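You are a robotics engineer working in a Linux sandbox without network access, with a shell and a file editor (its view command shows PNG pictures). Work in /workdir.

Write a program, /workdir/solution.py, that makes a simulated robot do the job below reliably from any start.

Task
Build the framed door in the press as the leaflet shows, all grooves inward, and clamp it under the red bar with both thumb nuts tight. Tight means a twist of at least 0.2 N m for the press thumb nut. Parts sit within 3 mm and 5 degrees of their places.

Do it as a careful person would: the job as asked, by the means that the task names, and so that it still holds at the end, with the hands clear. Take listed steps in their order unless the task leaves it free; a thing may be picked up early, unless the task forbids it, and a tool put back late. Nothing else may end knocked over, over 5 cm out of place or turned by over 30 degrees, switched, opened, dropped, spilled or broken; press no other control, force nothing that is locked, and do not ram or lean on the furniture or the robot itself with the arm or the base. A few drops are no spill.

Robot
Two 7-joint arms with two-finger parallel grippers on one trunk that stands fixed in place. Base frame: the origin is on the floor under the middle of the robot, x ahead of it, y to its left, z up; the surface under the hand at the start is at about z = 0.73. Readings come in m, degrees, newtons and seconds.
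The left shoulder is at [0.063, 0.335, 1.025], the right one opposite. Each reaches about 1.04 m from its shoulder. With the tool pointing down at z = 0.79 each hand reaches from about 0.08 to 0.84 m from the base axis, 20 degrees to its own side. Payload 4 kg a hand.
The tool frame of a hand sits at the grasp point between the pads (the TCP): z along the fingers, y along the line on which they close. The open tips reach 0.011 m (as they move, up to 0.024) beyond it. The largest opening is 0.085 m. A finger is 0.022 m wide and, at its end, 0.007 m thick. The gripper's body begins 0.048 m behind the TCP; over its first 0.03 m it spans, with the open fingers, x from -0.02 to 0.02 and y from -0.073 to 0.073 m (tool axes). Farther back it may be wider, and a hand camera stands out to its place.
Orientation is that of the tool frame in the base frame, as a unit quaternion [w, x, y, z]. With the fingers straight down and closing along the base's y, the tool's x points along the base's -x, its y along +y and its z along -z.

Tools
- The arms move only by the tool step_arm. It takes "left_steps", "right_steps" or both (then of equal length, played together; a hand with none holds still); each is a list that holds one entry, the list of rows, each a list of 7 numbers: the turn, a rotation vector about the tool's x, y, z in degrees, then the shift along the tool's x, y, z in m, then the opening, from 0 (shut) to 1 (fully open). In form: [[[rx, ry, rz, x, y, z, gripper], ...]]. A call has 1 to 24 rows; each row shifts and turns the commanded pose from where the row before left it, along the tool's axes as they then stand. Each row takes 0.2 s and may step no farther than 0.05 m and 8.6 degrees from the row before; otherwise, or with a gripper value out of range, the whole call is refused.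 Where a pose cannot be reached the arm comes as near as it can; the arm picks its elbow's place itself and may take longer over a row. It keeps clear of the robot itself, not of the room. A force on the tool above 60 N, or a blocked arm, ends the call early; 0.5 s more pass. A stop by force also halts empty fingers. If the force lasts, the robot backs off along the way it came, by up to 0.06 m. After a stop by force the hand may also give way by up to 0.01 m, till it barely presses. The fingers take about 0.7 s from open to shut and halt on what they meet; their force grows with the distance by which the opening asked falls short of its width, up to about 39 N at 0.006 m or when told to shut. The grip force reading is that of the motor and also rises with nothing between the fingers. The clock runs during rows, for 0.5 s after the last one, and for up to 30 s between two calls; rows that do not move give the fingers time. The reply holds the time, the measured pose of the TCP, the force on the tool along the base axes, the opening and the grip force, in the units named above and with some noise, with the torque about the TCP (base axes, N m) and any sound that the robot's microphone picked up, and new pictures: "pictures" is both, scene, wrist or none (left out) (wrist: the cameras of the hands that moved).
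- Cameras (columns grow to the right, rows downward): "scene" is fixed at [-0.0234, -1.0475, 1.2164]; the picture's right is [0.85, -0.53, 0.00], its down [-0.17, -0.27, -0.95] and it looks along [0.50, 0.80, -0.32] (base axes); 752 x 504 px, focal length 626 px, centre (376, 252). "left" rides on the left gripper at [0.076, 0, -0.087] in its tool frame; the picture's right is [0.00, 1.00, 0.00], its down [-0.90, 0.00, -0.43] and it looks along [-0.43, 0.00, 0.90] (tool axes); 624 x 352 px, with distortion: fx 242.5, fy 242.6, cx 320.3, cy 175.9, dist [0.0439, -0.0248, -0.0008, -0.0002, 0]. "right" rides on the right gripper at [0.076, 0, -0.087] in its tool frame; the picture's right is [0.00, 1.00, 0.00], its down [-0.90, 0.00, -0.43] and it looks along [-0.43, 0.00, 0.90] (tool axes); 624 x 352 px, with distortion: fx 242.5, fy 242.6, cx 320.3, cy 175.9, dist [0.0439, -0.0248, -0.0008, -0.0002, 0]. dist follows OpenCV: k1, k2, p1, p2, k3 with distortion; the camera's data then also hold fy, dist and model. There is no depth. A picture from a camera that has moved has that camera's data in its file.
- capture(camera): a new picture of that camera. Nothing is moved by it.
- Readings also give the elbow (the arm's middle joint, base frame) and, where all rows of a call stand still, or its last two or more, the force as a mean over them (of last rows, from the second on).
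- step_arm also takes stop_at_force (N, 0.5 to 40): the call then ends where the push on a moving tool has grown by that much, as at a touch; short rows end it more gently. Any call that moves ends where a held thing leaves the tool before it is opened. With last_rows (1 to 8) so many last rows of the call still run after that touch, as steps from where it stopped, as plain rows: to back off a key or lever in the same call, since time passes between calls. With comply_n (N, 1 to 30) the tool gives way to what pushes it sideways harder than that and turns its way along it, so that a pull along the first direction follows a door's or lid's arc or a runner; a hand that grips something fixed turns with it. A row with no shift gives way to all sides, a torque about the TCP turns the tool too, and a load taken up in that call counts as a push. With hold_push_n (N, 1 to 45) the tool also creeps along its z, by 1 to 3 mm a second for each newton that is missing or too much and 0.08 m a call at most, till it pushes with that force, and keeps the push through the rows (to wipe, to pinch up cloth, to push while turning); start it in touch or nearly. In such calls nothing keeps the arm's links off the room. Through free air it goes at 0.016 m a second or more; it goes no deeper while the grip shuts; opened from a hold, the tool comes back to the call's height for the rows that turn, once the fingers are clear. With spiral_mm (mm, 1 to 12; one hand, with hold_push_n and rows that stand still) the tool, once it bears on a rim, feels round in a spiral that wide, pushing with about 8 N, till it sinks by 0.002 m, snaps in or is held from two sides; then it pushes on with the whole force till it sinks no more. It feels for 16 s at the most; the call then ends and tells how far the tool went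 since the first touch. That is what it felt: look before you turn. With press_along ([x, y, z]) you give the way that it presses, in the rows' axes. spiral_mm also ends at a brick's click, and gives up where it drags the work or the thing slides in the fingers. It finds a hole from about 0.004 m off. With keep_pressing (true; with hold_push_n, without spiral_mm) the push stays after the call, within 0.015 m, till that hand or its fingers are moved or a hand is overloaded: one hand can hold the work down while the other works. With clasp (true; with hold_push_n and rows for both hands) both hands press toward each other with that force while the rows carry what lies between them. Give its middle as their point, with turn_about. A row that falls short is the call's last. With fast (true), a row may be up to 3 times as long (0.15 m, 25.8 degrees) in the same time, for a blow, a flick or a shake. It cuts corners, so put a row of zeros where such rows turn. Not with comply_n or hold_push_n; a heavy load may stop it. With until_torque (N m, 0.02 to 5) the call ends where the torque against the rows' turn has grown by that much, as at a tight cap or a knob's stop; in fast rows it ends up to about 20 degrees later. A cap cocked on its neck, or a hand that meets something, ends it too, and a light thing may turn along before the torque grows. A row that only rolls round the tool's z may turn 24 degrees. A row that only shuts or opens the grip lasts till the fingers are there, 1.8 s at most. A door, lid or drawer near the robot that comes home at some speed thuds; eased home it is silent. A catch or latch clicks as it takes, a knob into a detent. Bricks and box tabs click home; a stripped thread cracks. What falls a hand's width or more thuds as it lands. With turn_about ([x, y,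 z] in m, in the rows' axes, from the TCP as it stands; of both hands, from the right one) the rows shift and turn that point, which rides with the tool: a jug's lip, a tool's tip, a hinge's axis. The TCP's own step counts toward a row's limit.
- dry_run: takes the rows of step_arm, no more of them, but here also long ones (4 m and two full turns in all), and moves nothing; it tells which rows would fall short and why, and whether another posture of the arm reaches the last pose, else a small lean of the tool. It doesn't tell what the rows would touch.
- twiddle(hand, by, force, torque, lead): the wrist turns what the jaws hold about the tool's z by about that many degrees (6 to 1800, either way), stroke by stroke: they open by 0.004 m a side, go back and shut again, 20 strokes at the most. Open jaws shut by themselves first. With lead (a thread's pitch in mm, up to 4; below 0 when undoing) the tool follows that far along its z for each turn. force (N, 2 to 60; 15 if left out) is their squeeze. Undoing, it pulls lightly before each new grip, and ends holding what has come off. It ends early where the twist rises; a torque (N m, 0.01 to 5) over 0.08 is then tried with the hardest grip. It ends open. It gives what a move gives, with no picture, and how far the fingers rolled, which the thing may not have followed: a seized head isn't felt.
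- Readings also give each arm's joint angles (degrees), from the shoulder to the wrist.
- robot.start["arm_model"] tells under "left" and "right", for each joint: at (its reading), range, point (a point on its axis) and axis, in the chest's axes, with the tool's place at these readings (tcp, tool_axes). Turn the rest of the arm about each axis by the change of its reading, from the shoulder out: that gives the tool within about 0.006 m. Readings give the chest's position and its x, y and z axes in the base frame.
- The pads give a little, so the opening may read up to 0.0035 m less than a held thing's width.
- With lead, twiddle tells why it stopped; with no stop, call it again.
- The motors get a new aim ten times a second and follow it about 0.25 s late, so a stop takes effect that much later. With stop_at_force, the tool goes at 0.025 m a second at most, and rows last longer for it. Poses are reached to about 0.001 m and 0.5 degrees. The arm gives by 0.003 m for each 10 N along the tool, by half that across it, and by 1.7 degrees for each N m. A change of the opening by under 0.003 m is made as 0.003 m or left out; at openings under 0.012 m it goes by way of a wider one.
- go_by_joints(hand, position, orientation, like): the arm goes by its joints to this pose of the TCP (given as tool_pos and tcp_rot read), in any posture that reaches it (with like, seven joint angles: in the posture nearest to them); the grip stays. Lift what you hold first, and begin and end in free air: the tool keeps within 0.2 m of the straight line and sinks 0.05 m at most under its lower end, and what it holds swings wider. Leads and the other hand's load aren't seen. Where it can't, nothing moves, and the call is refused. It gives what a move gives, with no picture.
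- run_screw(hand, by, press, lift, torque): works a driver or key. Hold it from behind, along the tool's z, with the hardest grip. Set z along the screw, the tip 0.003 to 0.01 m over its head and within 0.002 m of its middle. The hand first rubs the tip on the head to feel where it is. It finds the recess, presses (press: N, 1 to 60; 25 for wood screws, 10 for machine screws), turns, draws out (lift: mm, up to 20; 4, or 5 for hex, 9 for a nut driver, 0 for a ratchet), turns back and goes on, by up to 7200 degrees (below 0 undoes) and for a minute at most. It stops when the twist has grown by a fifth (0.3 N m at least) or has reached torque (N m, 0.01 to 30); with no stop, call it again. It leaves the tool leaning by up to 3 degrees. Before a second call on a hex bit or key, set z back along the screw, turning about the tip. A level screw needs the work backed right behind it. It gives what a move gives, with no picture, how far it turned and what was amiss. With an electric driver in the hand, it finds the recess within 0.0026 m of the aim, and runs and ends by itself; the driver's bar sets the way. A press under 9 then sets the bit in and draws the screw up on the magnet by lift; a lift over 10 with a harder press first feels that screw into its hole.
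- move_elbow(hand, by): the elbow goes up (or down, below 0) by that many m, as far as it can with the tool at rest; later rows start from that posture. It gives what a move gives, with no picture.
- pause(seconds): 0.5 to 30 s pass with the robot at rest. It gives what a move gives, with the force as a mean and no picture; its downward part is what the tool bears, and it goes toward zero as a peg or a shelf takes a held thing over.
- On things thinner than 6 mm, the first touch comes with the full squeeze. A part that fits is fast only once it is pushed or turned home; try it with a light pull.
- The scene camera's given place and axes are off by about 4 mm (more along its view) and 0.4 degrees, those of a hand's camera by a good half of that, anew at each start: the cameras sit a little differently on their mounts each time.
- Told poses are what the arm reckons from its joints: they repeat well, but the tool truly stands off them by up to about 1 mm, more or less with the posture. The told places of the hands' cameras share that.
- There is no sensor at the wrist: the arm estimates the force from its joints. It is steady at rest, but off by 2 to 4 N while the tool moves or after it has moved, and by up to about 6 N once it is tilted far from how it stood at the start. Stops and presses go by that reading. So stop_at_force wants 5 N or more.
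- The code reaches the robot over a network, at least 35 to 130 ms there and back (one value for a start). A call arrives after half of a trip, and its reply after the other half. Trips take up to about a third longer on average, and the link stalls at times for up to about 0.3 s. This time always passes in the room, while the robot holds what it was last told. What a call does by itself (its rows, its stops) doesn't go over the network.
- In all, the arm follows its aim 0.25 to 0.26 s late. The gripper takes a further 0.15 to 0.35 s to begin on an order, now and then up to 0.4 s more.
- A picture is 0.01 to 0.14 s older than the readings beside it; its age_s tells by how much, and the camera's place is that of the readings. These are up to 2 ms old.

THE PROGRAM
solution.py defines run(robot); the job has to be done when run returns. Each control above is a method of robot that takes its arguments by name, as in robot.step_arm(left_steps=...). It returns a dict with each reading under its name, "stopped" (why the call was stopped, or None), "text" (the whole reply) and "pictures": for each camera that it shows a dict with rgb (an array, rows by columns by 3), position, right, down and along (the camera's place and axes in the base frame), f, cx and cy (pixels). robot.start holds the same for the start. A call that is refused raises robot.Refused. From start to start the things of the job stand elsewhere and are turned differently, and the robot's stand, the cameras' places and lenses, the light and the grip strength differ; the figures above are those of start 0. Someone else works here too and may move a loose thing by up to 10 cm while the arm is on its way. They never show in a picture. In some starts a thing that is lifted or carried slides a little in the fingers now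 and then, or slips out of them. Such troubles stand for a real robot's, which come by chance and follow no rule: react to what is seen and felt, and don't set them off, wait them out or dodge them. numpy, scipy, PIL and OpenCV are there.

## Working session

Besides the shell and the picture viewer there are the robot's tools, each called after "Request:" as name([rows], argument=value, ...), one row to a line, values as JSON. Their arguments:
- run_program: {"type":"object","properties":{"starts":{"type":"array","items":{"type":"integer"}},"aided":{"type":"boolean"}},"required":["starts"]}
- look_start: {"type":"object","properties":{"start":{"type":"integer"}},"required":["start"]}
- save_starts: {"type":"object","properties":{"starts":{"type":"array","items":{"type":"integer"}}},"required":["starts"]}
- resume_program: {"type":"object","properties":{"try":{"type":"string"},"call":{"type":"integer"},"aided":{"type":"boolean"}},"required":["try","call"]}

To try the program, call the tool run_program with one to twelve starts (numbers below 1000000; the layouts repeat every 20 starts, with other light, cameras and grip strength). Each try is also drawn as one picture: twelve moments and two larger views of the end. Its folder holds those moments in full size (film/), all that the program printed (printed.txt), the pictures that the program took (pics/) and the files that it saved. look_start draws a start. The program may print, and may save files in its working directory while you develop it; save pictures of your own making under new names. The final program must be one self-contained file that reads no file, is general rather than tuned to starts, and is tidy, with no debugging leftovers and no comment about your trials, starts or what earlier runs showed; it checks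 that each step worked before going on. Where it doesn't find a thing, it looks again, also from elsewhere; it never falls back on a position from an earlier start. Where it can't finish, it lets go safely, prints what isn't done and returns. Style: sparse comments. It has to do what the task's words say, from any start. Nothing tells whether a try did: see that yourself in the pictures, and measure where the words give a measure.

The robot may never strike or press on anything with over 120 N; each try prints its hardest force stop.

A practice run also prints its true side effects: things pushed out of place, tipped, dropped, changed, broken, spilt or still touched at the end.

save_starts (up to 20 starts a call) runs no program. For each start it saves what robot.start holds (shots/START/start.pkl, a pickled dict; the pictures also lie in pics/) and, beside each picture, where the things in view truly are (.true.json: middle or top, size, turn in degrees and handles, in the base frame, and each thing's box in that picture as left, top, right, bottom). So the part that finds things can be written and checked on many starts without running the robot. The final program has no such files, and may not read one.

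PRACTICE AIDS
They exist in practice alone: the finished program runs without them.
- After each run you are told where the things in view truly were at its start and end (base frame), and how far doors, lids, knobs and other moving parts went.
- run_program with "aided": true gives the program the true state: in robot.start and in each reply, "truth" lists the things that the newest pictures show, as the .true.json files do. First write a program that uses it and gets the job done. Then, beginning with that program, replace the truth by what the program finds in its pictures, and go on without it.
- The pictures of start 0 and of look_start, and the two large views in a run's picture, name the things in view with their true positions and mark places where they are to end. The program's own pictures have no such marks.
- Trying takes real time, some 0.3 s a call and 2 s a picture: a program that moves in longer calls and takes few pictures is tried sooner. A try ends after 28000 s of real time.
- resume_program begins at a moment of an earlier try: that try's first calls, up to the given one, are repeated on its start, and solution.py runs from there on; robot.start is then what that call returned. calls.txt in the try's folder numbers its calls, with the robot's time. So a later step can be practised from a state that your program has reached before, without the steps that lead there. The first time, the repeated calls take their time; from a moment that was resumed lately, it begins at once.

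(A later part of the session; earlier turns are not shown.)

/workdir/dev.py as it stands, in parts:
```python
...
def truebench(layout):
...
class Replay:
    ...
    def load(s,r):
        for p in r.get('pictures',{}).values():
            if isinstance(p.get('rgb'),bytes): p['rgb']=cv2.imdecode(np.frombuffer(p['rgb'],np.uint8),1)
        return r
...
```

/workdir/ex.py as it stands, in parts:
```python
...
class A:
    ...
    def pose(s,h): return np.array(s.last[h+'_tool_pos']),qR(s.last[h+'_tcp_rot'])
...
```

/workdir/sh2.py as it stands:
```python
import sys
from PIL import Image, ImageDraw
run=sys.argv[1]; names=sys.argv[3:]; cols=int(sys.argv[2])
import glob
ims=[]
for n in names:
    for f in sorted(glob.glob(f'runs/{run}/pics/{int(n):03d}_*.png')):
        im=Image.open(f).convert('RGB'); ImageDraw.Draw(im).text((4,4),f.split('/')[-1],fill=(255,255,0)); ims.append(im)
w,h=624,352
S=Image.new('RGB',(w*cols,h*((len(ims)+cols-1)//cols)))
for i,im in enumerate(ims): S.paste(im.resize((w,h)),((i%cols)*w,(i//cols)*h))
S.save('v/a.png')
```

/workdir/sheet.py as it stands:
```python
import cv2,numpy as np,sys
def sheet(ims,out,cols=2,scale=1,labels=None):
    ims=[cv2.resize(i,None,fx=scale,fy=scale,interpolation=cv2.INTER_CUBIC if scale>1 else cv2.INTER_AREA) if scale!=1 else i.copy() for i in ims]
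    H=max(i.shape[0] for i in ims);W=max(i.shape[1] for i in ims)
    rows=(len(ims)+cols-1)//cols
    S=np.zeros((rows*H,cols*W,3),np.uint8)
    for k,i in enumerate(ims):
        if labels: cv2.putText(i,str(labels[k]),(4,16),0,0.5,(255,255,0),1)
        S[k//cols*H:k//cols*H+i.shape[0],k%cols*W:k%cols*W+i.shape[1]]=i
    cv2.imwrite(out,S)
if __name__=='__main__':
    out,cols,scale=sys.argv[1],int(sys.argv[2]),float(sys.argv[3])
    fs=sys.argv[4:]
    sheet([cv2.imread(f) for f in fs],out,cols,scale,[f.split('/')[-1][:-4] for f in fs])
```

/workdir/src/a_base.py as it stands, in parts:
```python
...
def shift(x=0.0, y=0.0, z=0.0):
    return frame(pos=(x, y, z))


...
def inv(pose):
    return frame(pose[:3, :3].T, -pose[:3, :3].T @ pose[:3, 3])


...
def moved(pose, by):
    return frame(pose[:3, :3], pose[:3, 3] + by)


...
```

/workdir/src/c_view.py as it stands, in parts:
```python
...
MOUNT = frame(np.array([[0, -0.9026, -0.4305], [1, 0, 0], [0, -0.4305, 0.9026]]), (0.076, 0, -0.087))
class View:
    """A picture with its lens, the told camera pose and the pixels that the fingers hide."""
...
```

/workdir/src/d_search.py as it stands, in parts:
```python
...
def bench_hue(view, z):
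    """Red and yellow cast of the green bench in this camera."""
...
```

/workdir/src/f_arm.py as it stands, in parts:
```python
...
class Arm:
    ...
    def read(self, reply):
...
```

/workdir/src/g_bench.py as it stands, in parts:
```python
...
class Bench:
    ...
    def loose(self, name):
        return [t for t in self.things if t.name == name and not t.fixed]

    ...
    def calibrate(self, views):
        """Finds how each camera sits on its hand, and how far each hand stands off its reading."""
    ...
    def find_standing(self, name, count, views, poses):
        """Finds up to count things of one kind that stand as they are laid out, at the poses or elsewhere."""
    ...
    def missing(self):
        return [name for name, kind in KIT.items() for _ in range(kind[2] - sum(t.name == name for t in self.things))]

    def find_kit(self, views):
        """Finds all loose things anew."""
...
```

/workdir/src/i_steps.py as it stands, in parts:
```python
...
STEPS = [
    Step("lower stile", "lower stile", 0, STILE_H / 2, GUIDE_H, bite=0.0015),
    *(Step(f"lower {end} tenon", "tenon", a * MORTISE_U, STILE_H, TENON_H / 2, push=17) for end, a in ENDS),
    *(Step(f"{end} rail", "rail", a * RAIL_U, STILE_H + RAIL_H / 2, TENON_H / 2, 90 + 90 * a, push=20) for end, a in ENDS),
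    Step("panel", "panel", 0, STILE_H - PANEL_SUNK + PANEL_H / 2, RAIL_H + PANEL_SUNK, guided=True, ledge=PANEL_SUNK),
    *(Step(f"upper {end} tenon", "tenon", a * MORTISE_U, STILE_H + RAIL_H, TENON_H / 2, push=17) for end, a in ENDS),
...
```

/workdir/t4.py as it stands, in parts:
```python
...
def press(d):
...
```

View /workdir/v/a.png

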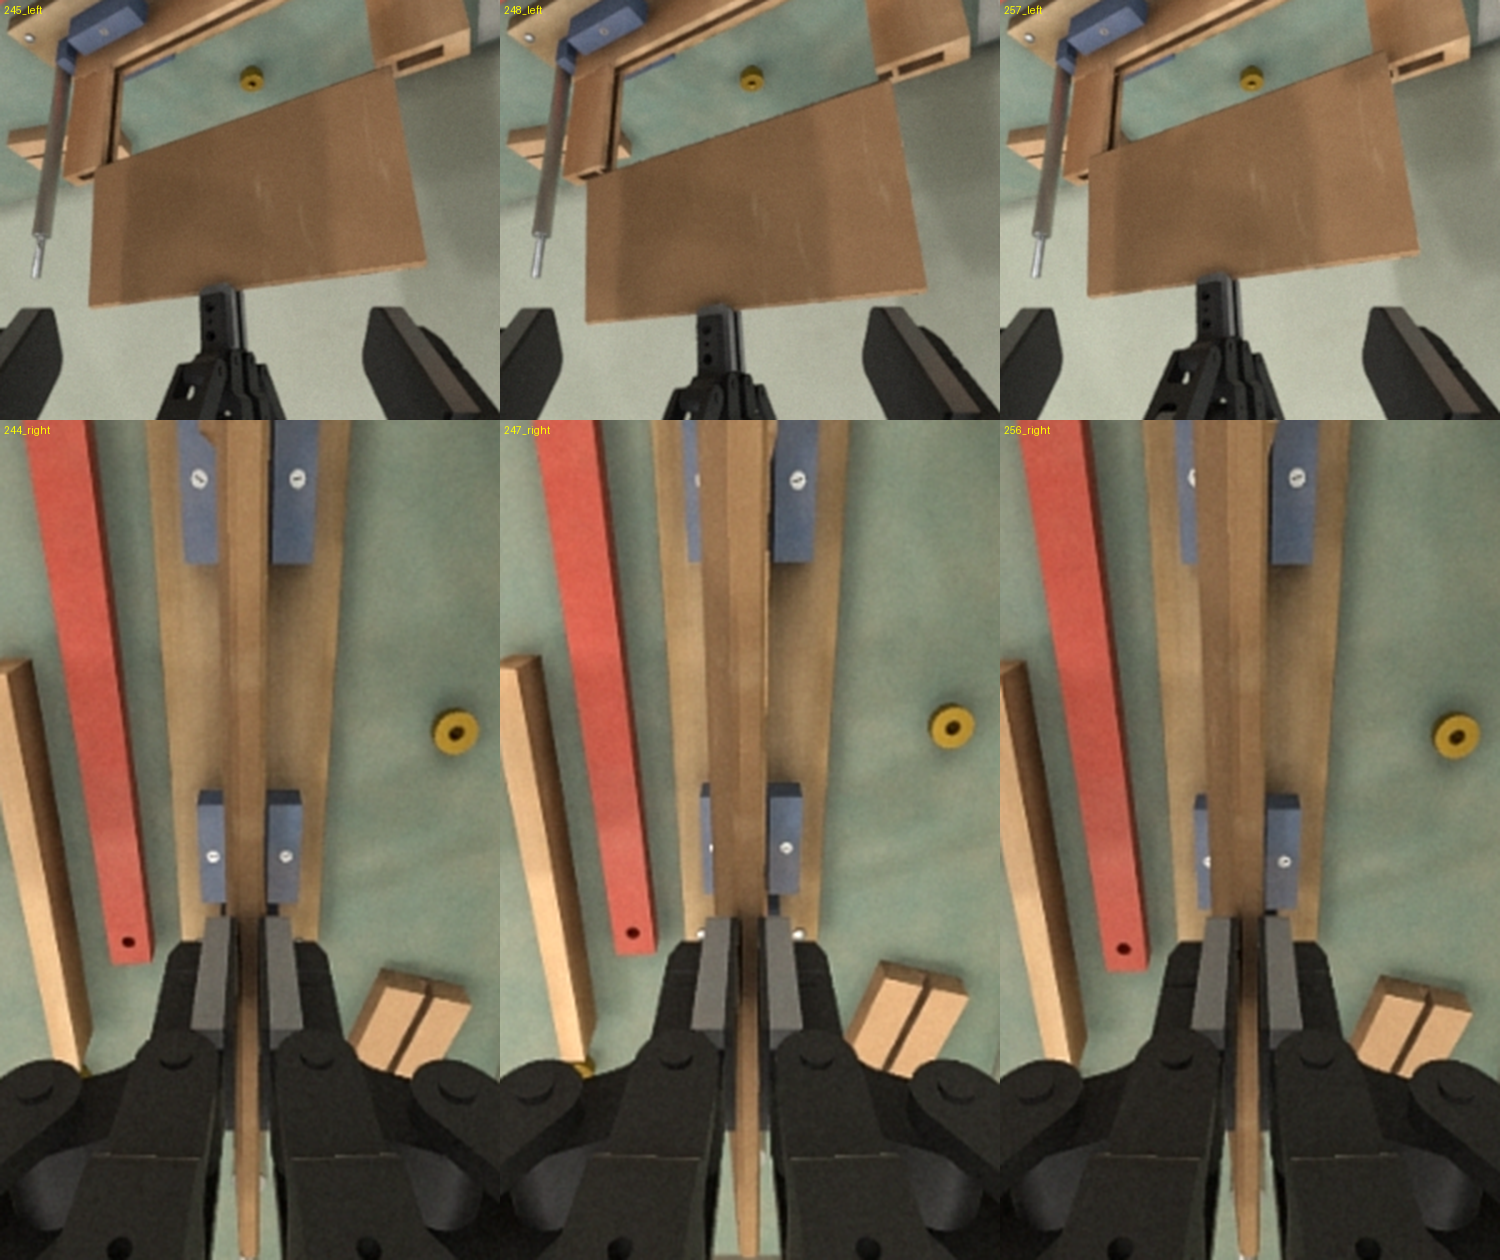

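```bash
cd /workdir; cat runs/035_start102/printed.txt; wc -l runs/035_start102/calls.txt; tail -1 runs/035_start102/calls.txt; ls runs/035_start102/pics/*.png | xargs -n1 basename | sed 's/.png//' | tail -n +85 | tr '\n' ' '
```

```text
the lower stile has moved
the nut has moved
no nut is to be seen
no nut is to be seen
no nut is to be seen
no nut is to be seen
The door is built and clamped.
924 runs/035_start102/calls.txt
924 2504.4 s step_arm
411_right 415_left 416_right 422_left 433_left 434_right 438_left 439_right 443_left 444_right 452_right 461_right 462_left 466_right 467_left 484_right 485_left 491_right 502_right 503_left 514_left 518_left 520_left 522_left 524_left 526_left 528_left 532_right 534_right 536_right 538_right 540_right 542_right 546_right 548_right 550_right 552_right 554_right 556_right 560_left 562_left 564_left 566_left 568_left 570_left 574_left 576_left 578_left 580_left 582_left 584_left 588_right 590_right 592_right 594_right 598_right 604_left 606_left 608_left 610_left 612_left 614_left 618_right 620_right 622_right 624_right 626_right 628_right 632_right 634_right 636_right 638_right 640_right 642_right 646_left 648_left 650_left 652_left 654_left 656_left 660_left 662_left 664_left 666_left 668_left 670_left 674_right 676_right 678_right 680_right 684_right 690_left 692_left 694_left 696_left 698_left 700_left 704_right 706_right 708_right 710_right 712_right 714_right 717_right 719_right 721_right 723_right 726_right 728_right 732_left 734_left 736_left 738_left 740_left 742_left 745_left 747_left 749_left 751_left 753_left 755_left 759_right 761_right 764_right 766_right 770_right 775_left 777_left 779_left 781_left 783_left 785_left 789_right 791_right 793_right 795_right 797_right 799_right 803_right 805_right 807_right 809_right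 811_right 813_right 817_left 819_left 821_left 823_left 825_left 827_left 830_left 832_left 835_left 837_left 839_left 841_left 845_right 847_right 849_right 851_right 855_right 860_left 862_left 864_left 866_left 868_left 870_left 875_right 877_right 879_right 881_right 883_right 885_right 888_right 890_right 892_right 894_right 896_right 898_right 902_left 904_left 906_left 908_left 910_left 912_left 916_left 918_left 920_left 922_left 924_left 926_left 930_right 932_right 934_right 936_right 940_right 946_left 955_left 956_right 960_left 962_right 976_left 977_right 
```

View /workdir/runs/035_start102/film.png

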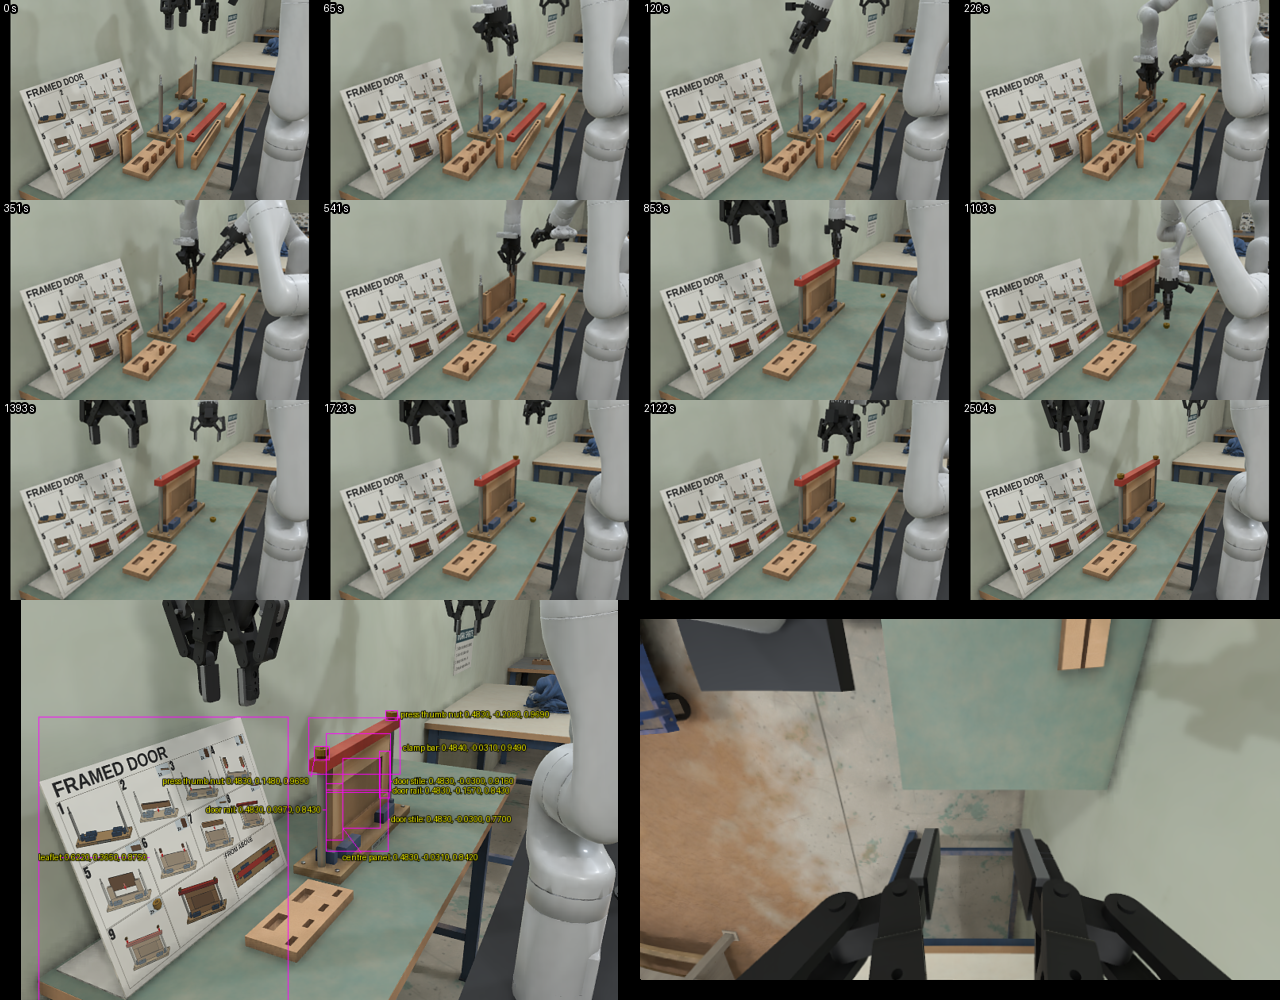

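```bash
cd /workdir && cat dev.py | head -80; cat t39.py; cat xlog.py; python sh2.py 035_start102 2 491 502 503 514 518 520 522 532 534 536
```

```text
import glob,pickle,sys,os,json,time
for _f in sorted(glob.glob('/workdir/src/*.py')): exec(compile(open(_f).read(),_f,'exec'))
from sheet import sheet
np.set_printoptions(precision=4,suppress=True,linewidth=170)
def logviews(run):
    out=[]
    for h,c,l in pickle.load(open(glob.glob(f'runs/{run:03d}_*')[0]+'/log.pkl','rb')):
        v=View(h,c['pictures'][h],l.get(h+'_finger_gap')); v.reading=l; out.append(v)
    return out
def draw(view,things,k=2,box=None,camera=None,others=(),mask=True):
    im=np.clip(view.rgb,0,255).astype(np.uint8)[...,::-1].copy()
    if mask:
        e=cv2.morphologyEx(view.clear,cv2.MORPH_GRADIENT,np.ones((2,2),np.uint8))>0; im[e]=(255,0,255)
    im=cv2.resize(im,None,fx=k,fy=k,interpolation=cv2.INTER_CUBIC); allp=[]
    for s,p in things:
        i,px,n,w=visible(view,view.pose if camera is None else camera,s,p,[t for t in list(things)+list(others) if t[1] is not p])
        o,st=edge_offsets(view,px,n,1.5); allp+=list(px)
        for q,oo,ss in zip(px,o,st):
            cv2.circle(im,tuple(np.round(((q+.5)*k-.5)*16).astype(int)),10,(0,255,0) if abs(oo)<.8 and ss>4 else (0,0,255),-1,cv2.LINE_AA,4)
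    if box=='auto' and allp:
        a=np.array(allp); box=[*(np.maximum(a.min(0)-10,0)).astype(int),*(a.max(0)+10).astype(int)]
    if box is not None and box!='auto': im=im[box[1]*k:box[3]*k,box[0]*k:box[2]*k]
    return im
def tourviews(path):
    out=[]
    for name,rgb,d in pickle.load(open(path,'rb')):
        v=View.__new__(View); v.__dict__.update(d); v.rgb=rgb.astype(np.float32); v.tones={}; v.screens=[]; out.append(v)
    return out
def truth(layout):
    out={}
    for f in glob.glob(f'shots/{layout%20}/pics/*.true.json')+glob.glob(f'shots/{layout%20}/*.true.json'):
        j=json.load(open(f))
        for t in (j if isinstance(j,list) else j.get('things',j.get('truth'))): out[t['name']]=t
    return out
def runs(n): return sorted(glob.glob(f'runs/{n:03d}_*'))
class FakeArm:
    def __init__(s,name): s.name=name; s.offset=np.zeros(3); s.camera_error=np.eye(4)
def calviews(d):
    vs=tourviews(d+'/views.pkl'); p,cams=pickle.load(open(d+'/cal.pkl','rb'))
    for v,c in zip(vs,cams): v.pose=c
    return vs,p
def truths(d,name):
    tr=pickle.load(open(d+'/truth.pkl','rb'))
    return [t for t in tr if t['name']==name and abs(t['centre'][1])<.7 or t['name']==name=='press thumb nut']
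class NoRobot:
    Refused=Exception
    def __init__(s,layout): s.start=pickle.load(open(f'/workdir/shots/{layout%20}/start.pkl','rb'))
def truebench(layout):
    b=Bench(NoRobot(layout)); pp=pickle.load(open('/workdir/press.pkl','rb'))[layout%20]
    b.press=Thing('press',PRESS,level(*pp[:2,3],.748,90)); b.things=[b.press]; seen={}
    for f in glob.glob(f'/workdir/shots/{layout%20}/pics/*.true.json'):
        j=json.load(open(f))
        for t in (j if isinstance(j,list) else j.get('things',j.get('truth'))): seen[t['name'],tuple(t['centre'])]=t
    for d in glob.glob('/workdir/runs/006_start*'):
        if int(d.split('start')[1])%20==layout%20:
            for t in pickle.load(open(d+'/truth.pkl','rb')): seen[t['name'],tuple(t['centre'])]=t
    N={'door stile':'lower stile','door rail':'rail','clamp bar':'bar','press thumb nut':'nut','centre panel':'panel','rail holder':'holder','loose tenon':'tenon','leaflet':'leaflet'}
    for t in seen.values():
        n=N.get(t['name'])
        if not n or t['centre'][1]>pp[1,3]+.62: continue
        if n=='lower stile' and t['tilt']>90: n='upper stile'
        p=level(*t['centre'],t['yaw'])
        if n=='leaflet': p=p@shift(0,-.068,-.145)
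        if any(q.name==n and np.linalg.norm(q.pose[:3,3]-p[:3,3])<.01 for q in b.things): continue
        b.things.append(Thing(n,KIT[n][0],p))
        if n=='panel': b.things.append(Thing('stand',STAND,level(*p[:2,3],.742,t['yaw'])))
    if not b.loose('leaflet'): b.things.append(Thing('leaflet',LEAFLET,level(pp[0,3]+.07,pp[1,3]+.39,.73,-90)))
    if not b.loose('holder'):
        T=b.loose('tenon'); c=np.mean([t.pose[:3,3] for t in T],0); b.things.append(Thing('holder',HOLDER,level(*c[:2],.739,-90+wrap(yaw_of(T[0].pose)+90,180))@shift(0,.024,0)))
    return b

class End(Exception): pass
class Replay:
    """gives back the recorded replies, whatever is asked"""
    Refused=type('Refused',(Exception,),{})
    def __init__(s,d,stop=1e9):
        s.log=pickle.load(open(d+'/log.pkl','rb')); s.i=0; s.stop=stop; s.d=d; s.start=s.load(s.log[0][2])
    def load(s,r):
        for p in r.get('pictures',{}).values():
            if isinstance(p.get('rgb'),bytes): p['rgb']=cv2.imdecode(np.frombuffer(p['rgb'],np.uint8),1)
exec(open('fake.py').read())
ds=sorted(glob.glob('runs/02[134]_start*'))[int(sys.argv[1])::2]
for d in ds:
    if 'S' in os.environ and d[-2:] not in os.environ['S'].split(): continue
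    f='v/first_'+d[5:]+'.pkl'
    R=Replay(d); b=Bench(R)
    for a in b.arms: a.cast=a.view.cast=bench_hue(a.view,b.z)
    cp=loadcp(d+'/cp_0.pkl')[0]; b.press=Thing('press',PRESS,cp.press.pose); b.things=[b.press]; V=[]
    for n,k,r in R.log[1:]:
        for a in b.arms:
            if a.name in r.get('pictures',{}) and len(V)<12: a.read(R.load(r)); V.append(a.view)
    del R
    b.calibrate(V); b.find_kit(V); o=[]
    for t in b.things:
        if hasattr(t,'share'):
            m=min((np.linalg.norm(c.pose[:3,3]-t.pose[:3,3]) for c in cp.things if c.name==t.name),default=9)
            marg=min(t.share-KIT[t.name][4],t.share*t.tone-.8*KIT[t.name][4])
            if m>.002 or marg<.12 or t.handled: o.append(f'{t.name}:{t.share:.2f}/{t.tone:.2f}/{m*1e3:.0f}'+'S'*t.handled)
    print(d[-2:],b.missing() or '',*o,flush=True)
import pickle, time
OUT=open('notes.txt','w')
def say(*a): print(*a,file=OUT,flush=True)
SIGHTS=[]; LOG=[]
def pack(r):
    r=dict(r); r.pop('text',None) if 'truth' in r else None
    if 'pictures' in r: r['pictures']={k:{**p,'rgb':cv2.imencode('.png',np.asarray(p['rgb'],np.uint8))[1].tobytes()} for k,p in r['pictures'].items()}
    return r
class Logged:
    def __init__(s,robot): s.r=robot; s.start=robot.start; s.Refused=robot.Refused; LOG.append(('start',{},pack(robot.start)))
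    def __getattr__(s,name):
        def call(**k):
            r=getattr(s.r,name)(**k); LOG.append((name,k,pack(r))); return r
        return call
def mm(v): return np.round(np.array(v)*((1e3,1e3,1e3,1,1,1)*4)[:len(v)],1).tolist()
def note(tag,h,views=(),fit=None,pose=None,goal=None,held=None):
    a=h.arm; s=f"{len(LOG)-1} {tag} {h.thing.name} {a.name[0]}"
    if pose is not None: s+=f" d{mm(untwist(inv(h.thing.pose)@pose))}"
    if fit is not None: s+=" "+" ".join(f"{m}/{n}" for m,n in list(zip(fit.matched,fit.seen))[:2])+(f" v{mm(fit.values[:6])}" if pose is None else '')
    if goal is not None: s+=f" off{mm(untwist(inv(goal)@h.part()))}"
    if fit is None: s+=f" gap{a.gap*1e3:.1f} F{a.force.round(0).tolist()} {(a.stopped or '')[11:17]}"
    say(s.replace(', ',' ').replace('-0.0','0').replace('0.0','0'))
    for k,v in enumerate(views):
        SIGHTS.append(dict(tag=tag,call=len(LOG)-1,k=k,name=h.thing.name,grip=h.grip,pose=pose if held is None else held,
          index=h.bench.things.index(h.thing) if h.thing in h.bench.things else -1,screens=[(sh.boxes,p) for sh,p in v.screens],
          png=cv2.imencode('.png',v.rgb.astype(np.uint8))[1].tobytes(),clear=cv2.imencode('.png',v.clear)[1].tobytes(),
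          view={k:x for k,x in v.__dict__.items() if k not in('rgb','tones','clear','screens')},things=[(t.name,t.pose,t.fixed) for t in h.bench.things]))
TRACE=True
def trace(a,start,sunk,home):
    if TRACE: say('    ',mm([*(a.tool[:2,3]-start[:2]),a.tool[2,3]-home]),mm(sunk),a.force.round().astype(int).tolist(),a.stopped or '')
_run=run
def run(robot):
    try: _run(Logged(robot))
    except Exception:
        import traceback; say(''.join(l for l in traceback.format_exc().splitlines(1) if '^^' not in l and '~~' not in l)); print('FAILED')
    finally:
        pickle.dump(LOG,open('log.pkl','wb')); pickle.dump(SIGHTS,open('sights.pkl','wb'))
class Pk(pickle.Pickler):
    def persistent_id(s,o):
        if isinstance(o,Logged): return 'robot'
        if isinstance(o,View): return 'none'
        if isinstance(o,(type,Shape)):
            for k,v in globals().items():
                if v is o and not k.startswith('_'): return k
def checkpoint(tag,*objs):
    Pk(open(f'cp_{tag}.pkl','wb')).dump((len(LOG)-1+BASE[0],objs)); say('cp',tag,'call',len(LOG)-1+BASE[0])
BASE=[0]
def restore(robot,path):
    class U(pickle.Unpickler):
        def persistent_load(s,k): return robot if k=='robot' else None if k=='none' else globals()[k]
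    BASE[0],objs=U(open(path,'rb')).load(); return objs
class _H: pass
def looked(tag,bench,arm,thing,views,fit,goal):
    h=_H(); h.arm=arm; h.thing=thing; h.bench=bench; h.grip=np.eye(4)
    fit.values[:6]=untwist(inv(goal)@fit.pose); note(tag,h,views,fit,held=fit.pose)
SURV=[0]
def surveyed(bench,views,missing):
    say(len(LOG)-1,'survey missing',missing); SURV[0]+=1
    if missing or SURV[0]>1:
        pickle.dump(([(cv2.imencode('.png',v.rgb.astype(np.uint8))[1].tobytes(),cv2.imencode('.png',v.clear)[1].tobytes(),{k:x for k,x in v.__dict__.items() if k not in('rgb','tones','clear','screens')}) for v in views],
           [(t.name,t.pose,t.fixed) for t in bench.things]),open(f'survey_{len(LOG)-1}.pkl','wb'))
```

View /workdir/v/a.png

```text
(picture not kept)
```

```bash
cd /workdir && cat src/d_stray*; cat src/h_plan*
```

```text
def stray_map(view, tone, things, floor):
    """Per pixel, what speaks for (above 0) or against a part of this colour that is none of the (shape, pose) things."""
    grid = np.stack(np.meshgrid(np.arange(0, view.width, 2), np.arange(0, view.height, 2)), -1)
    ground, covers = view.on_plane(grid, floor).reshape(-1, 3), []
    alike = [tone == "wood" if s in (PRESS, HOLDER) else s is LEAFLET or s.tone[-4:] == tone[-4:] for s, _ in things]
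    for kind in (True, False):
        cover = hidden(view.pose[:3, 3], ground, [thing for thing, a in zip(things, alike) if a == kind])
        covers.append(cv2.dilate(cv2.resize(np.float32(cover).reshape(grid.shape[:2]), (view.width, view.height)), None))
    match = tone_map(view, tone)
    return match * (1 - covers[0]) * (1 - 0.4 * covers[1]) - (1 - match) * (1.5 - 1.2 * np.maximum(*covers))


def stray_volume(views, tone, things, grid):
    """The same for each point of a grid whose last axis runs up from the bench."""
    maps, volume = [stray_map(view, tone, things, grid[0, 0, 0, 2]) for view in views], []
    for points in grid:
        values = [sampled(view, image, points)[0] for view, image in zip(views, maps)]
        volume.append(np.sum(values, 0) / (np.sum(np.abs(values), 0) + 2))
    volume = np.array(volume)
    likely = np.nonzero(volume > -0.6)
    for shape, pose in things:
        inside = box_distance(place(inv(pose), grid[likely]).T, np.array(shape.boxes)) < -0.001
        volume[likely] = np.where(inside, -0.2 if shape is HOLDER else -0.6, volume[likely])
    return volume


def sampled(view, image, points):
    """The image's values where the view shows the points (0 elsewhere), and where it does."""
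    pixels = view.project(points)
    shown = view.shows(pixels)
    u, v = np.moveaxis(np.round(pixels).astype(int) * shown[..., None], -1, 0)
    return (image[v, u].T * shown.T).T, shown


def placed(poses, points):
    return points @ poses[:, :3, :3].transpose(0, 2, 1) + poses[:, None, :3, 3]


def outline_scores(views, rows, poses):
    """For any poses: how well the edge samples that face the cameras meet edges in the pictures."""
    points, ahead = placed(poses, rows[:, :3]), placed(poses, rows[:, :3] + 1e-3 * rows[:, 3:6])
    normals = [placed(poses, rows[:, i:i + 3]) - poses[:, None, :3, 3] for i in (6, 9)]
    total, count = 0, 2 * len(rows)
    for view in views:
        toward = view.pose[:3, 3] - points
        tensor, shown = sampled(view, edge_tensor(view), points)
        shown &= np.maximum(*((toward * n).sum(-1) for n in normals)) > 0
        ny, nx = np.moveaxis(unit(view.project(ahead) - view.project(points)), -1, 0)
        meet = tensor[..., 0] * (nx * nx - 0.3) - tensor[..., 1] * nx * ny + tensor[..., 2] * (ny * ny - 0.3)
        total, count = total + (meet * shown).sum(1), count + shown.sum(1)
    return total / count


def climb(poses, score, size, steps, rng):
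    """Nudges each pose at random by about each of steps (m), keeps what scores better, and returns the poses, best first."""
    scale = np.r_[1, 1, 1, 2 / np.hypot(np.roll(size, 1), np.roll(size, 2))]
    best = score(poses)
    for step in steps:
        nudges = rng.normal(size=(len(poses), 6)) * scale * step * (rng.uniform(size=(len(poses), 6)) < 0.5)
        tried = poses @ frames(Rotation.from_rotvec(nudges[:, 3:]), nudges[:, :3])
        scores = score(tried)
        poses, best = np.where((scores > best)[:, None, None], tried, poses), np.maximum(scores, best)
    return poses[np.argsort(-best)]


def strays(views, shape, things, lo, hi, cell=0.004):
    """Likeliest poses of a part that lies anyhow in the box lo..hi and is none of the (shape, pose) things."""
    rng, size = np.random.default_rng(len(views)), shape.hi - shape.lo
    grid = np.stack(np.meshgrid(*(np.arange(a, b, cell) for a, b in zip(lo, hi)), indexing="ij"), -1)
    volume = stray_volume(views, shape.tone, things, grid)
    body = np.array(list(itertools.product(*(np.linspace(-0.36, 0.36, int(2.2 + s / 0.025)) * s for s in size))))
    rows = shape.rows[np.abs(shape.rows[:, 6:9] - shape.rows[:, 9:12]).sum(1) > 0.1]
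    rows = rows[rng.permutation(len(rows))[:70]]

    def filled(poses):
        return ndimage.map_coordinates(volume, ((placed(poses, body) - lo) / cell).T, order=1, cval=-1).mean(0)

    labels, count = ndimage.label(ndimage.binary_dilation(volume > 0.25))
    weight, found = np.maximum(volume, 0) ** 2, []
    for label in 1 + np.argsort(-ndimage.sum_labels(weight, labels, 1 + np.arange(count)))[:5]:
        blob = labels == label
        seeds = rng.choice(grid[blob], 1200, p=weight[blob] / weight[blob].sum())
        near = [view for view in views if view.shows(view.project(seeds)).any()]
        poses = frames(Rotation.random(len(seeds), rng), seeds)
        poses = climb(poses, filled, size, np.geomspace(size.max() / 5, 0.003, 60), rng)
        for number, step in ((300, 0.004), (60, 0.002)):
            poses = climb(poses[:number], lambda p: filled(p) + 3 * outline_scores(near, rows, p), size,
                          np.geomspace(step, step / 3, 50), rng)
        kept = []
        for pose in poses:
            if all(np.abs(np.abs(place(inv(other) @ pose, body)) - np.abs(body)).max() > 0.004 for other in kept):
                kept.append(pose)
        found += kept[:4]
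    return found


# ---------------------------------------------------------------- choosing a grip

# Name: how deep the pads may take it, how far from its middle, how far it must rise to come free.
HOLDS = {
    "lower stile": ((0.032,), (0, -0.02, 0.02), 0.04),
    "upper stile": ((0.032,), (0, -0.02, 0.02), 0.04),
    "tenon": ((0.015, 0.0115), (0,), 0.035),
    "rail": ((0.032, 0.022), (0, -0.008, 0.008), 0.03),
    "panel": ((0.028,), (0,), 0.04),
    "bar": ((0.018, 0.013, 0.009), (0, -0.02, 0.02), 0.03),
    "nut": ((0.013,), (0,), 0.03),
}
SPARE, RELEASE, WIDEST, STEEPEST = 0.011, 0.008, 0.06, 0.5
ANY_LEAN = range(-49, 50, 4)


def width_in(shape, grip):
    return float((shape.hi - shape.lo)[np.argmax(np.abs(grip[1, :3]))])


def resting(pose):
    """The level pose at the origin that has the same face down."""
    up = up_axis(pose)
    return turn(EX, 180 * (pose[2, up] < 0)) @ frame(np.roll(np.eye(3), 2 - up, 0))


def outward(pose, tool):
    """The way along which the open fingers come off a part."""
    return pose[:3, 2] if upright(pose) else -tool[:3, 2]


def grips(thing, rest, across, leans, lever):
    """Ways to hold a thing that rests so, across that axis and within lever of its middle: (cost, pose in the tool)."""
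    size, up = thing.shape.hi - thing.shape.lo, up_axis(rest)
    along = 3 - up - across
    depths, offsets, _ = HOLDS[thing.name]
    if not upright(rest):
        depths = min(size[up] - 0.001, 0.032) * np.array([1, 0.6])
        offsets = min(size[along] / 4, 0.02) * np.array([0, -1, 1]) if size[along] > 0.03 else [0]
    over = level(*rest[:3, 3], np.degrees(np.arctan2(rest[1, along], rest[0, along])))
    body = hand_boxes(0)[:5]
    for depth, offset, side, lean in itertools.product(depths, offsets, (0, 180), leans):
        slant = np.radians(lean)
        tip = over @ shift(offset, 0, size[up] / 2 - depth + 0.011 * abs(np.sin(slant))) @ turn(EZ, side)
        grip = inv(tip @ downward((-0.35 * depth * np.tan(slant), 0, 0), 0, lean) @ shift(z=-tip_reach(size[across]))) @ rest
        if np.linalg.norm(grip[:3, 3]) < lever and box_distance(place(grip, thing.skin[::3]).T, body).min() > 0.004:
            yield abs(lean - 3) / 50 + abs(offset) * 10 + 2 * (1 - depth / depths[0]) + 0.3 * (across != 1), grip


class Station:
    """Rates the tool poses with which one arm could take or leave a part."""

    def __init__(self, bench, arm, thing, rise, spare, ground=None):
        self.bench, self.arm, self.thing, self.rise, self.spare, self.ground = bench, arm, thing, rise, spare, ground
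        self.known, self.spaces = {}, {}

    def cost(self, rating, tool, width, out=EZ):
        key = rating, tool.tobytes()
            self.known[key] = getattr(self, rating)(tool, width, out * self.rise)

    def reach(self, tool, _, away):
        stance, roll = stance_of(tool), abs(tool[2, 1])
        if abs(stance[4]) > 55:
            return np.inf
        stance = self.arm.unwound(stance)
        ease = min(self.arm.ease(stance + np.r_[by, 0, 0]) for by in (0 * EZ, self.rise * EZ, away))
        failures = sum(span(stance, other) < 0.1 for other in self.arm.shunned)
        strain = 0.7 * max(1 - ease / 0.03, 0) + 0.5 * (ease < 0.006) + 3 * roll + max(abs(stance[4]) - 45, 0) / 20
        return np.inf if ease < 0.001 else strain + 1.5 * failures

    def room(self, tool, width, away):
        room, wide = 1.0, width + self.spare
        for gap, by in ((wide, 0), (width, 0), (wide, away / 2), (wide, away), (width, self.rise * EZ)):
            if gap not in self.spaces:
                self.spaces[gap] = self.bench.space(self.arm, gap, without=[self.thing], rises=(), ground=self.ground)
            room = min(room, self.spaces[gap].clearance(moved(tool, by)))
            if room < 0.003:
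                return np.inf
        return max(1 - room / 0.012, 0)


class Move:
    """One arm takes a thing that lies at start, with grip, and leaves it at goal."""

    def __init__(self, cost, stations, thing, start, grip, goal):
        self.arm, self.thing, self.start, self.grip, self.goal = stations[0].arm, thing, start, grip, goal
        self.stations, self.cost, self.checked, self.width = stations, cost, False, width_in(thing.shape, grip)
        self.add("reach")

    def add(self, rating):
        for station, pose in zip(self.stations, (self.start, self.goal)):
            if self.cost < np.inf:
                tool = pose @ inv(self.grip)
                self.cost += station.cost(rating, tool, self.width, outward(pose, tool))

    def __lt__(self, other):
        return self.cost < other.cost


def likenesses(shape, pose):
    """The poses in which a part looks and fits the same."""
    turns = {RAIL: [0], NUT: range(0, 360, 20) if abs(pose[2, 2]) > 0.9 else [0]}.get(shape, [0, 180])
    return [pose @ turn(EZ, angle) for angle in turns]


def all_moves(stations, thing, start, goals, leans, axes=(1,)):
    """Ways to bring the thing from start to goals that rest alike; stations holds each arm's taking and leaving."""
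    size, moves = thing.shape.hi - thing.shape.lo, []
    rests = {up_axis(pose): resting(pose) for pose in (goals[0], start)}
    lever = 0.07 if len(rests) > 1 else np.inf
    for across, (up, rest) in itertools.product(axes, rests.items()):
        if size[across] < WIDEST and across not in (up, up_axis(goals[0])) and abs(start[2, across]) < STEEPEST:
            starts = likenesses(NUT, start)[:9] if thing.shape is NUT else [start]
            for pair, (cost, grip), origin in itertools.product(stations, grips(thing, rest, across, leans, lever), starts):
                if Move(cost, pair[:1], thing, origin, grip, None).cost < np.inf:
                    moves += [Move(cost, pair, thing, origin, grip, goal) for goal in goals]
    return [move for move in moves if move.cost < np.inf]


def best_first(moves, limit=np.inf):
    """Those of the moves that have room, cheapest first."""
    heapq.heapify(moves)
    while moves and moves[0].cost < limit:
        move = heapq.heappop(moves)
        if move.checked:
            yield move
        else:
            move.add("room")
            move.checked = True
            heapq.heappush(moves, move)


def direct_moves(bench, things, goal, entry, leans):
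    moves = []
    leaving = [Station(bench, arm, things[0], entry + 0.012, RELEASE) for arm in bench.arms]
    for thing in things:
        taking = [Station(bench, arm, thing, HOLDS[thing.name][2] + 0.015, SPARE) for arm in bench.arms]
        moves += all_moves(list(zip(taking, leaving)), thing, thing.pose, likenesses(thing.shape, goal), leans)
    return best_first(moves)


def pressing_pose(bench, thing, point, rise, sides=(0, 180), way=0 * EZ):
    """The arm and tool pose that put the shut finger tips' lowest edge on a point of the thing, with room along way."""
    options = []
    for arm in bench.arms:
        station = Station(bench, arm, thing, rise, 0)
        for side, lean in itertools.product(sides, (a for a in ANY_LEAN if abs(a) > 6)):
            tool = downward(point, yaw_of(thing.pose) + side, lean) @ shift(-0.0105 * np.sign(lean), 0, -tip_reach(0))
            cost = abs(lean) / 50 + 0.3 * (np.linalg.norm(arm.tool[:3, 3] - point) > 0.12)
            for rating, s in itertools.product(("reach", "room"), np.linspace(0, 1, int(np.linalg.norm(way) / 0.025) + 1)):
                cost += cost < np.inf and station.cost(rating, moved(tool, s * way), 0)
            options.append((cost, arm, tool))
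    cost, arm, tool = min(options, key=lambda option: option[0])
    return (arm, tool) if cost < np.inf else (None, None)


def free_spots(bench, thing, rest, yaws, count):
    """Poses on the bare bench with room all round, resting as rest does; for each of yaws the handiest count."""
    x, y = bench.press.pose[:2, 3]
    others = cKDTree(np.vstack([place(t.pose, t.skin) for t in bench.things if t is not thing])[:, :2])
    spots = np.array(list(itertools.product(np.arange(x - 0.19, x + 0.16, 0.02), np.arange(y - 0.45, y + 0.55, 0.02))))
    for pose in (turn(EZ, yaw) @ rest for yaw in yaws):
        foot = spots[:, None] + np.unique((place(pose, thing.skin)[:, :2] / 0.012).round(), axis=0) * 0.012
        edge = WALL_BEHIND + 0.015 - np.abs(foot[..., 0] - x).max(1)
        room = np.minimum(others.query(foot, distance_upper_bound=0.07)[0].min(1), edge)
        cost = np.where(room > 0.02, np.hypot(spots[:, 0] - 0.42, spots[:, 1]) - 5 * np.minimum(room, 0.06), np.inf)
        for _ in range(count):
            if cost.min() < np.inf:
                spot = spots[cost.argmin()]
                cost[np.linalg.norm(spots - spot, axis=1) < 0.07] = np.inf
                yield shift(*spot, bench.z - lowest(thing.shape, pose)) @ pose


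def detours(bench, things, goal, entry, leans):
    """Moves to spots on the bench from which the goal can be reached, cheapest first."""
    found = []
    for thing in things:
        shape, rise = thing.shape, HOLDS[thing.name][2] + 0.015
        first = [(Station(bench, arm, thing, rise, SPARE), Station(bench, arm, thing, rise, RELEASE)) for arm in bench.arms]
        second = [(taking, Station(bench, taking.arm, thing, entry + 0.012, RELEASE)) for taking, _ in first]
        yaws = [0] if shape is NUT else range(0, 360 if shape is RAIL else 180, 45)
        for spot in free_spots(bench, thing, shift(), yaws, 6):
            limit = min([m.cost for m in found], default=9) + 0.3
            onward = next(best_first(all_moves(second, thing, spot, likenesses(shape, goal), leans[::2]), limit), None)
            moves = all_moves(first, thing, thing.pose, likenesses(shape, spot), ANY_LEAN[::2], (0, 1)) if onward else []
            move = next(best_first(moves, limit), None)
            if move:
                move.cost += onward.cost
                found.append(move)
    return sorted(found)


def rightings(bench, thing, start, kinds=3):
    """Moves that set a fallen part upright on the bench, else to where the next ones can: on its x axis, or as it lies."""
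    shape, rise = thing.shape, HOLDS[thing.name][2] + 0.015
    stations = [(Station(bench, arm, thing, rise, SPARE, lowest(shape, start)),
                 Station(bench, arm, thing, rise, RELEASE, bench.z)) for arm in bench.arms]
    standing = [shift()] if shape in (NUT, LOWER_STILE, UPPER_STILE) else [shift(), turn(EX, 180)]
    for kind, rests in enumerate((standing, [turn(EY, -90), turn(EY, 90)], [resting(start)])[:kinds]):
        goals, moves = [spot for rest in rests for spot in free_spots(bench, thing, rest, range(0, 360, 45), 4)], {}
        for move in best_first(all_moves(stations, thing, start, goals, ANY_LEAN, (0, 1, 2)) if goals else []):
            moves.setdefault(move.goal.tobytes(), move)
            if len(moves) == 14:
                break
        for move in moves.values() if kind else ():
            move.cost += next((onward.cost for onward in rightings(bench, thing, move.goal, kind)), np.inf)
        yield from sorted(move for move in moves.values() if move.cost < np.inf)
```

```bash
cd /workdir && cat > t42.py <<'E'
exec(open('dev.py').read())
from PIL import Image
def picview(run,n,b,gap=.085):
    f=glob.glob(f'runs/{run}/pics/{n:03d}_*.png')[0]; name=f.split('_')[-1][:-4]
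    j=json.load(open(f[:-4]+'.json')); j['rgb']=np.array(Image.open(f).convert('RGB'))
    v=View(name,j,gap); a=b.arms[name=='right']
    v.tool=moved(v.told@inv(MOUNT),a.offset); v.cast=a.cast; v.pose=v.tool@MOUNT@a.camera_error
    return v
def picnums(run): return sorted(int(f.split('/')[-1][:3]) for f in glob.glob(f'runs/{run}/pics/*.png'))
def picbench(run):
    s=int(run.split('start')[1]); b=truebench(s); b.things=[b.press]
    for a in b.arms:
        j=json.load(open(f'runs/{run}/pics/000_{a.name}.json')); j['rgb']=np.array(Image.open(f'runs/{run}/pics/000_{a.name}.png').convert('RGB'))
        a.cast=bench_hue(View(a.name,j,.085),.73)
    V=[picview(run,n,b) for n in picnums(run)[3:15]]
    b.calibrate(V); b.find_kit(V)
    return b
def fix(b,upto):
    for st in STEPS[:upto]:
        t=b.loose(st.name)[0]; t.pose=b.press.pose@st.home; t.fixed=True
if __name__=='__main__':
    run='035_start102'; b=picbench(run); print(b.calibrated,b.missing())
    fix(b,12); nut=b.loose('nut')[0]; nut.handled=True; nut.pose=shift(.37,-.02,.739)
    say=print
    N=[n for n in picnums(run) if 518<=n<=598]
    for lo,hi in ((0,12),(12,24),(12,36)):
        V=[picview(run,n,b) for n in N[lo:hi]]
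        t=time.time(); b.find_kit(V); print(b.missing(),time.time()-t)
        keep=list(b.things); b.things=[t for t in b.things if t.fixed or t.name!='nut']
        b.find_standing('nut',1,V,[]); print('standing',[(t.pose[:3,3],t.share,t.tone,t.support) for t in b.loose('nut')]); b.things=keep
E
python t42.py
```

```text
True []Traceback (most recent call last):
  File "/workdir/t42.py", line 23, in <module>
    fix(b,12); nut=b.loose('nut')[0]; nut.handled=True; nut.pose=shift(.37,-.02,.739)
                   ~~~~~~~~~~~~~~^^^
IndexError: list index out of range
```

```bash
cd /workdir && sed -i 's/fix(b,12)/fix(b,11)/' t42.py && python t42.py
```

```text
True []
   stray nut (array([ 0.348, -0.074,  0.74 ]), array([0.02, 0.03, 1.  ]), np.float64(0.94), np.int64(564), np.float32(1.0))
[] 23.93517255783081
standing [(array([ 0.3475, -0.0741,  0.7395]), np.float64(0.937799043062201), np.float32(1.0), np.int64(549))]
   stray nut (array([ 0.347, -0.074,  0.739]), array([0.03, 0.02, 1.  ]), np.float64(0.97), np.int64(626), np.float32(1.0))
[] 18.410642623901367
standing [(array([ 0.3472, -0.0741,  0.739 ]), np.float64(0.9706336939721792), np.float32(1.0), np.int64(609))]
   stray nut (array([ 0.348, -0.074,  0.74 ]), array([0.02, 0.01, 1.  ]), np.float64(0.93), np.int64(1102), np.float32(1.0))
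[] 39.21143078804016
standing [(array([ 0.3474, -0.0742,  0.7396]), np.float64(0.9279561472200469), np.float32(1.0), np.int64(1093))]
```

```bash
cd /workdir && cat build.py && python build.py xlog.py && wc -l solution.py
```

```text
import glob,sys
src=''.join(open(f).read() for f in sorted(glob.glob('/workdir/src/*.py')))
for extra in sys.argv[1:]: src+='\n\n'+open(extra).read()
open('/workdir/solution.py','w').write(src.rstrip()+'\n')
2284 solution.py
```

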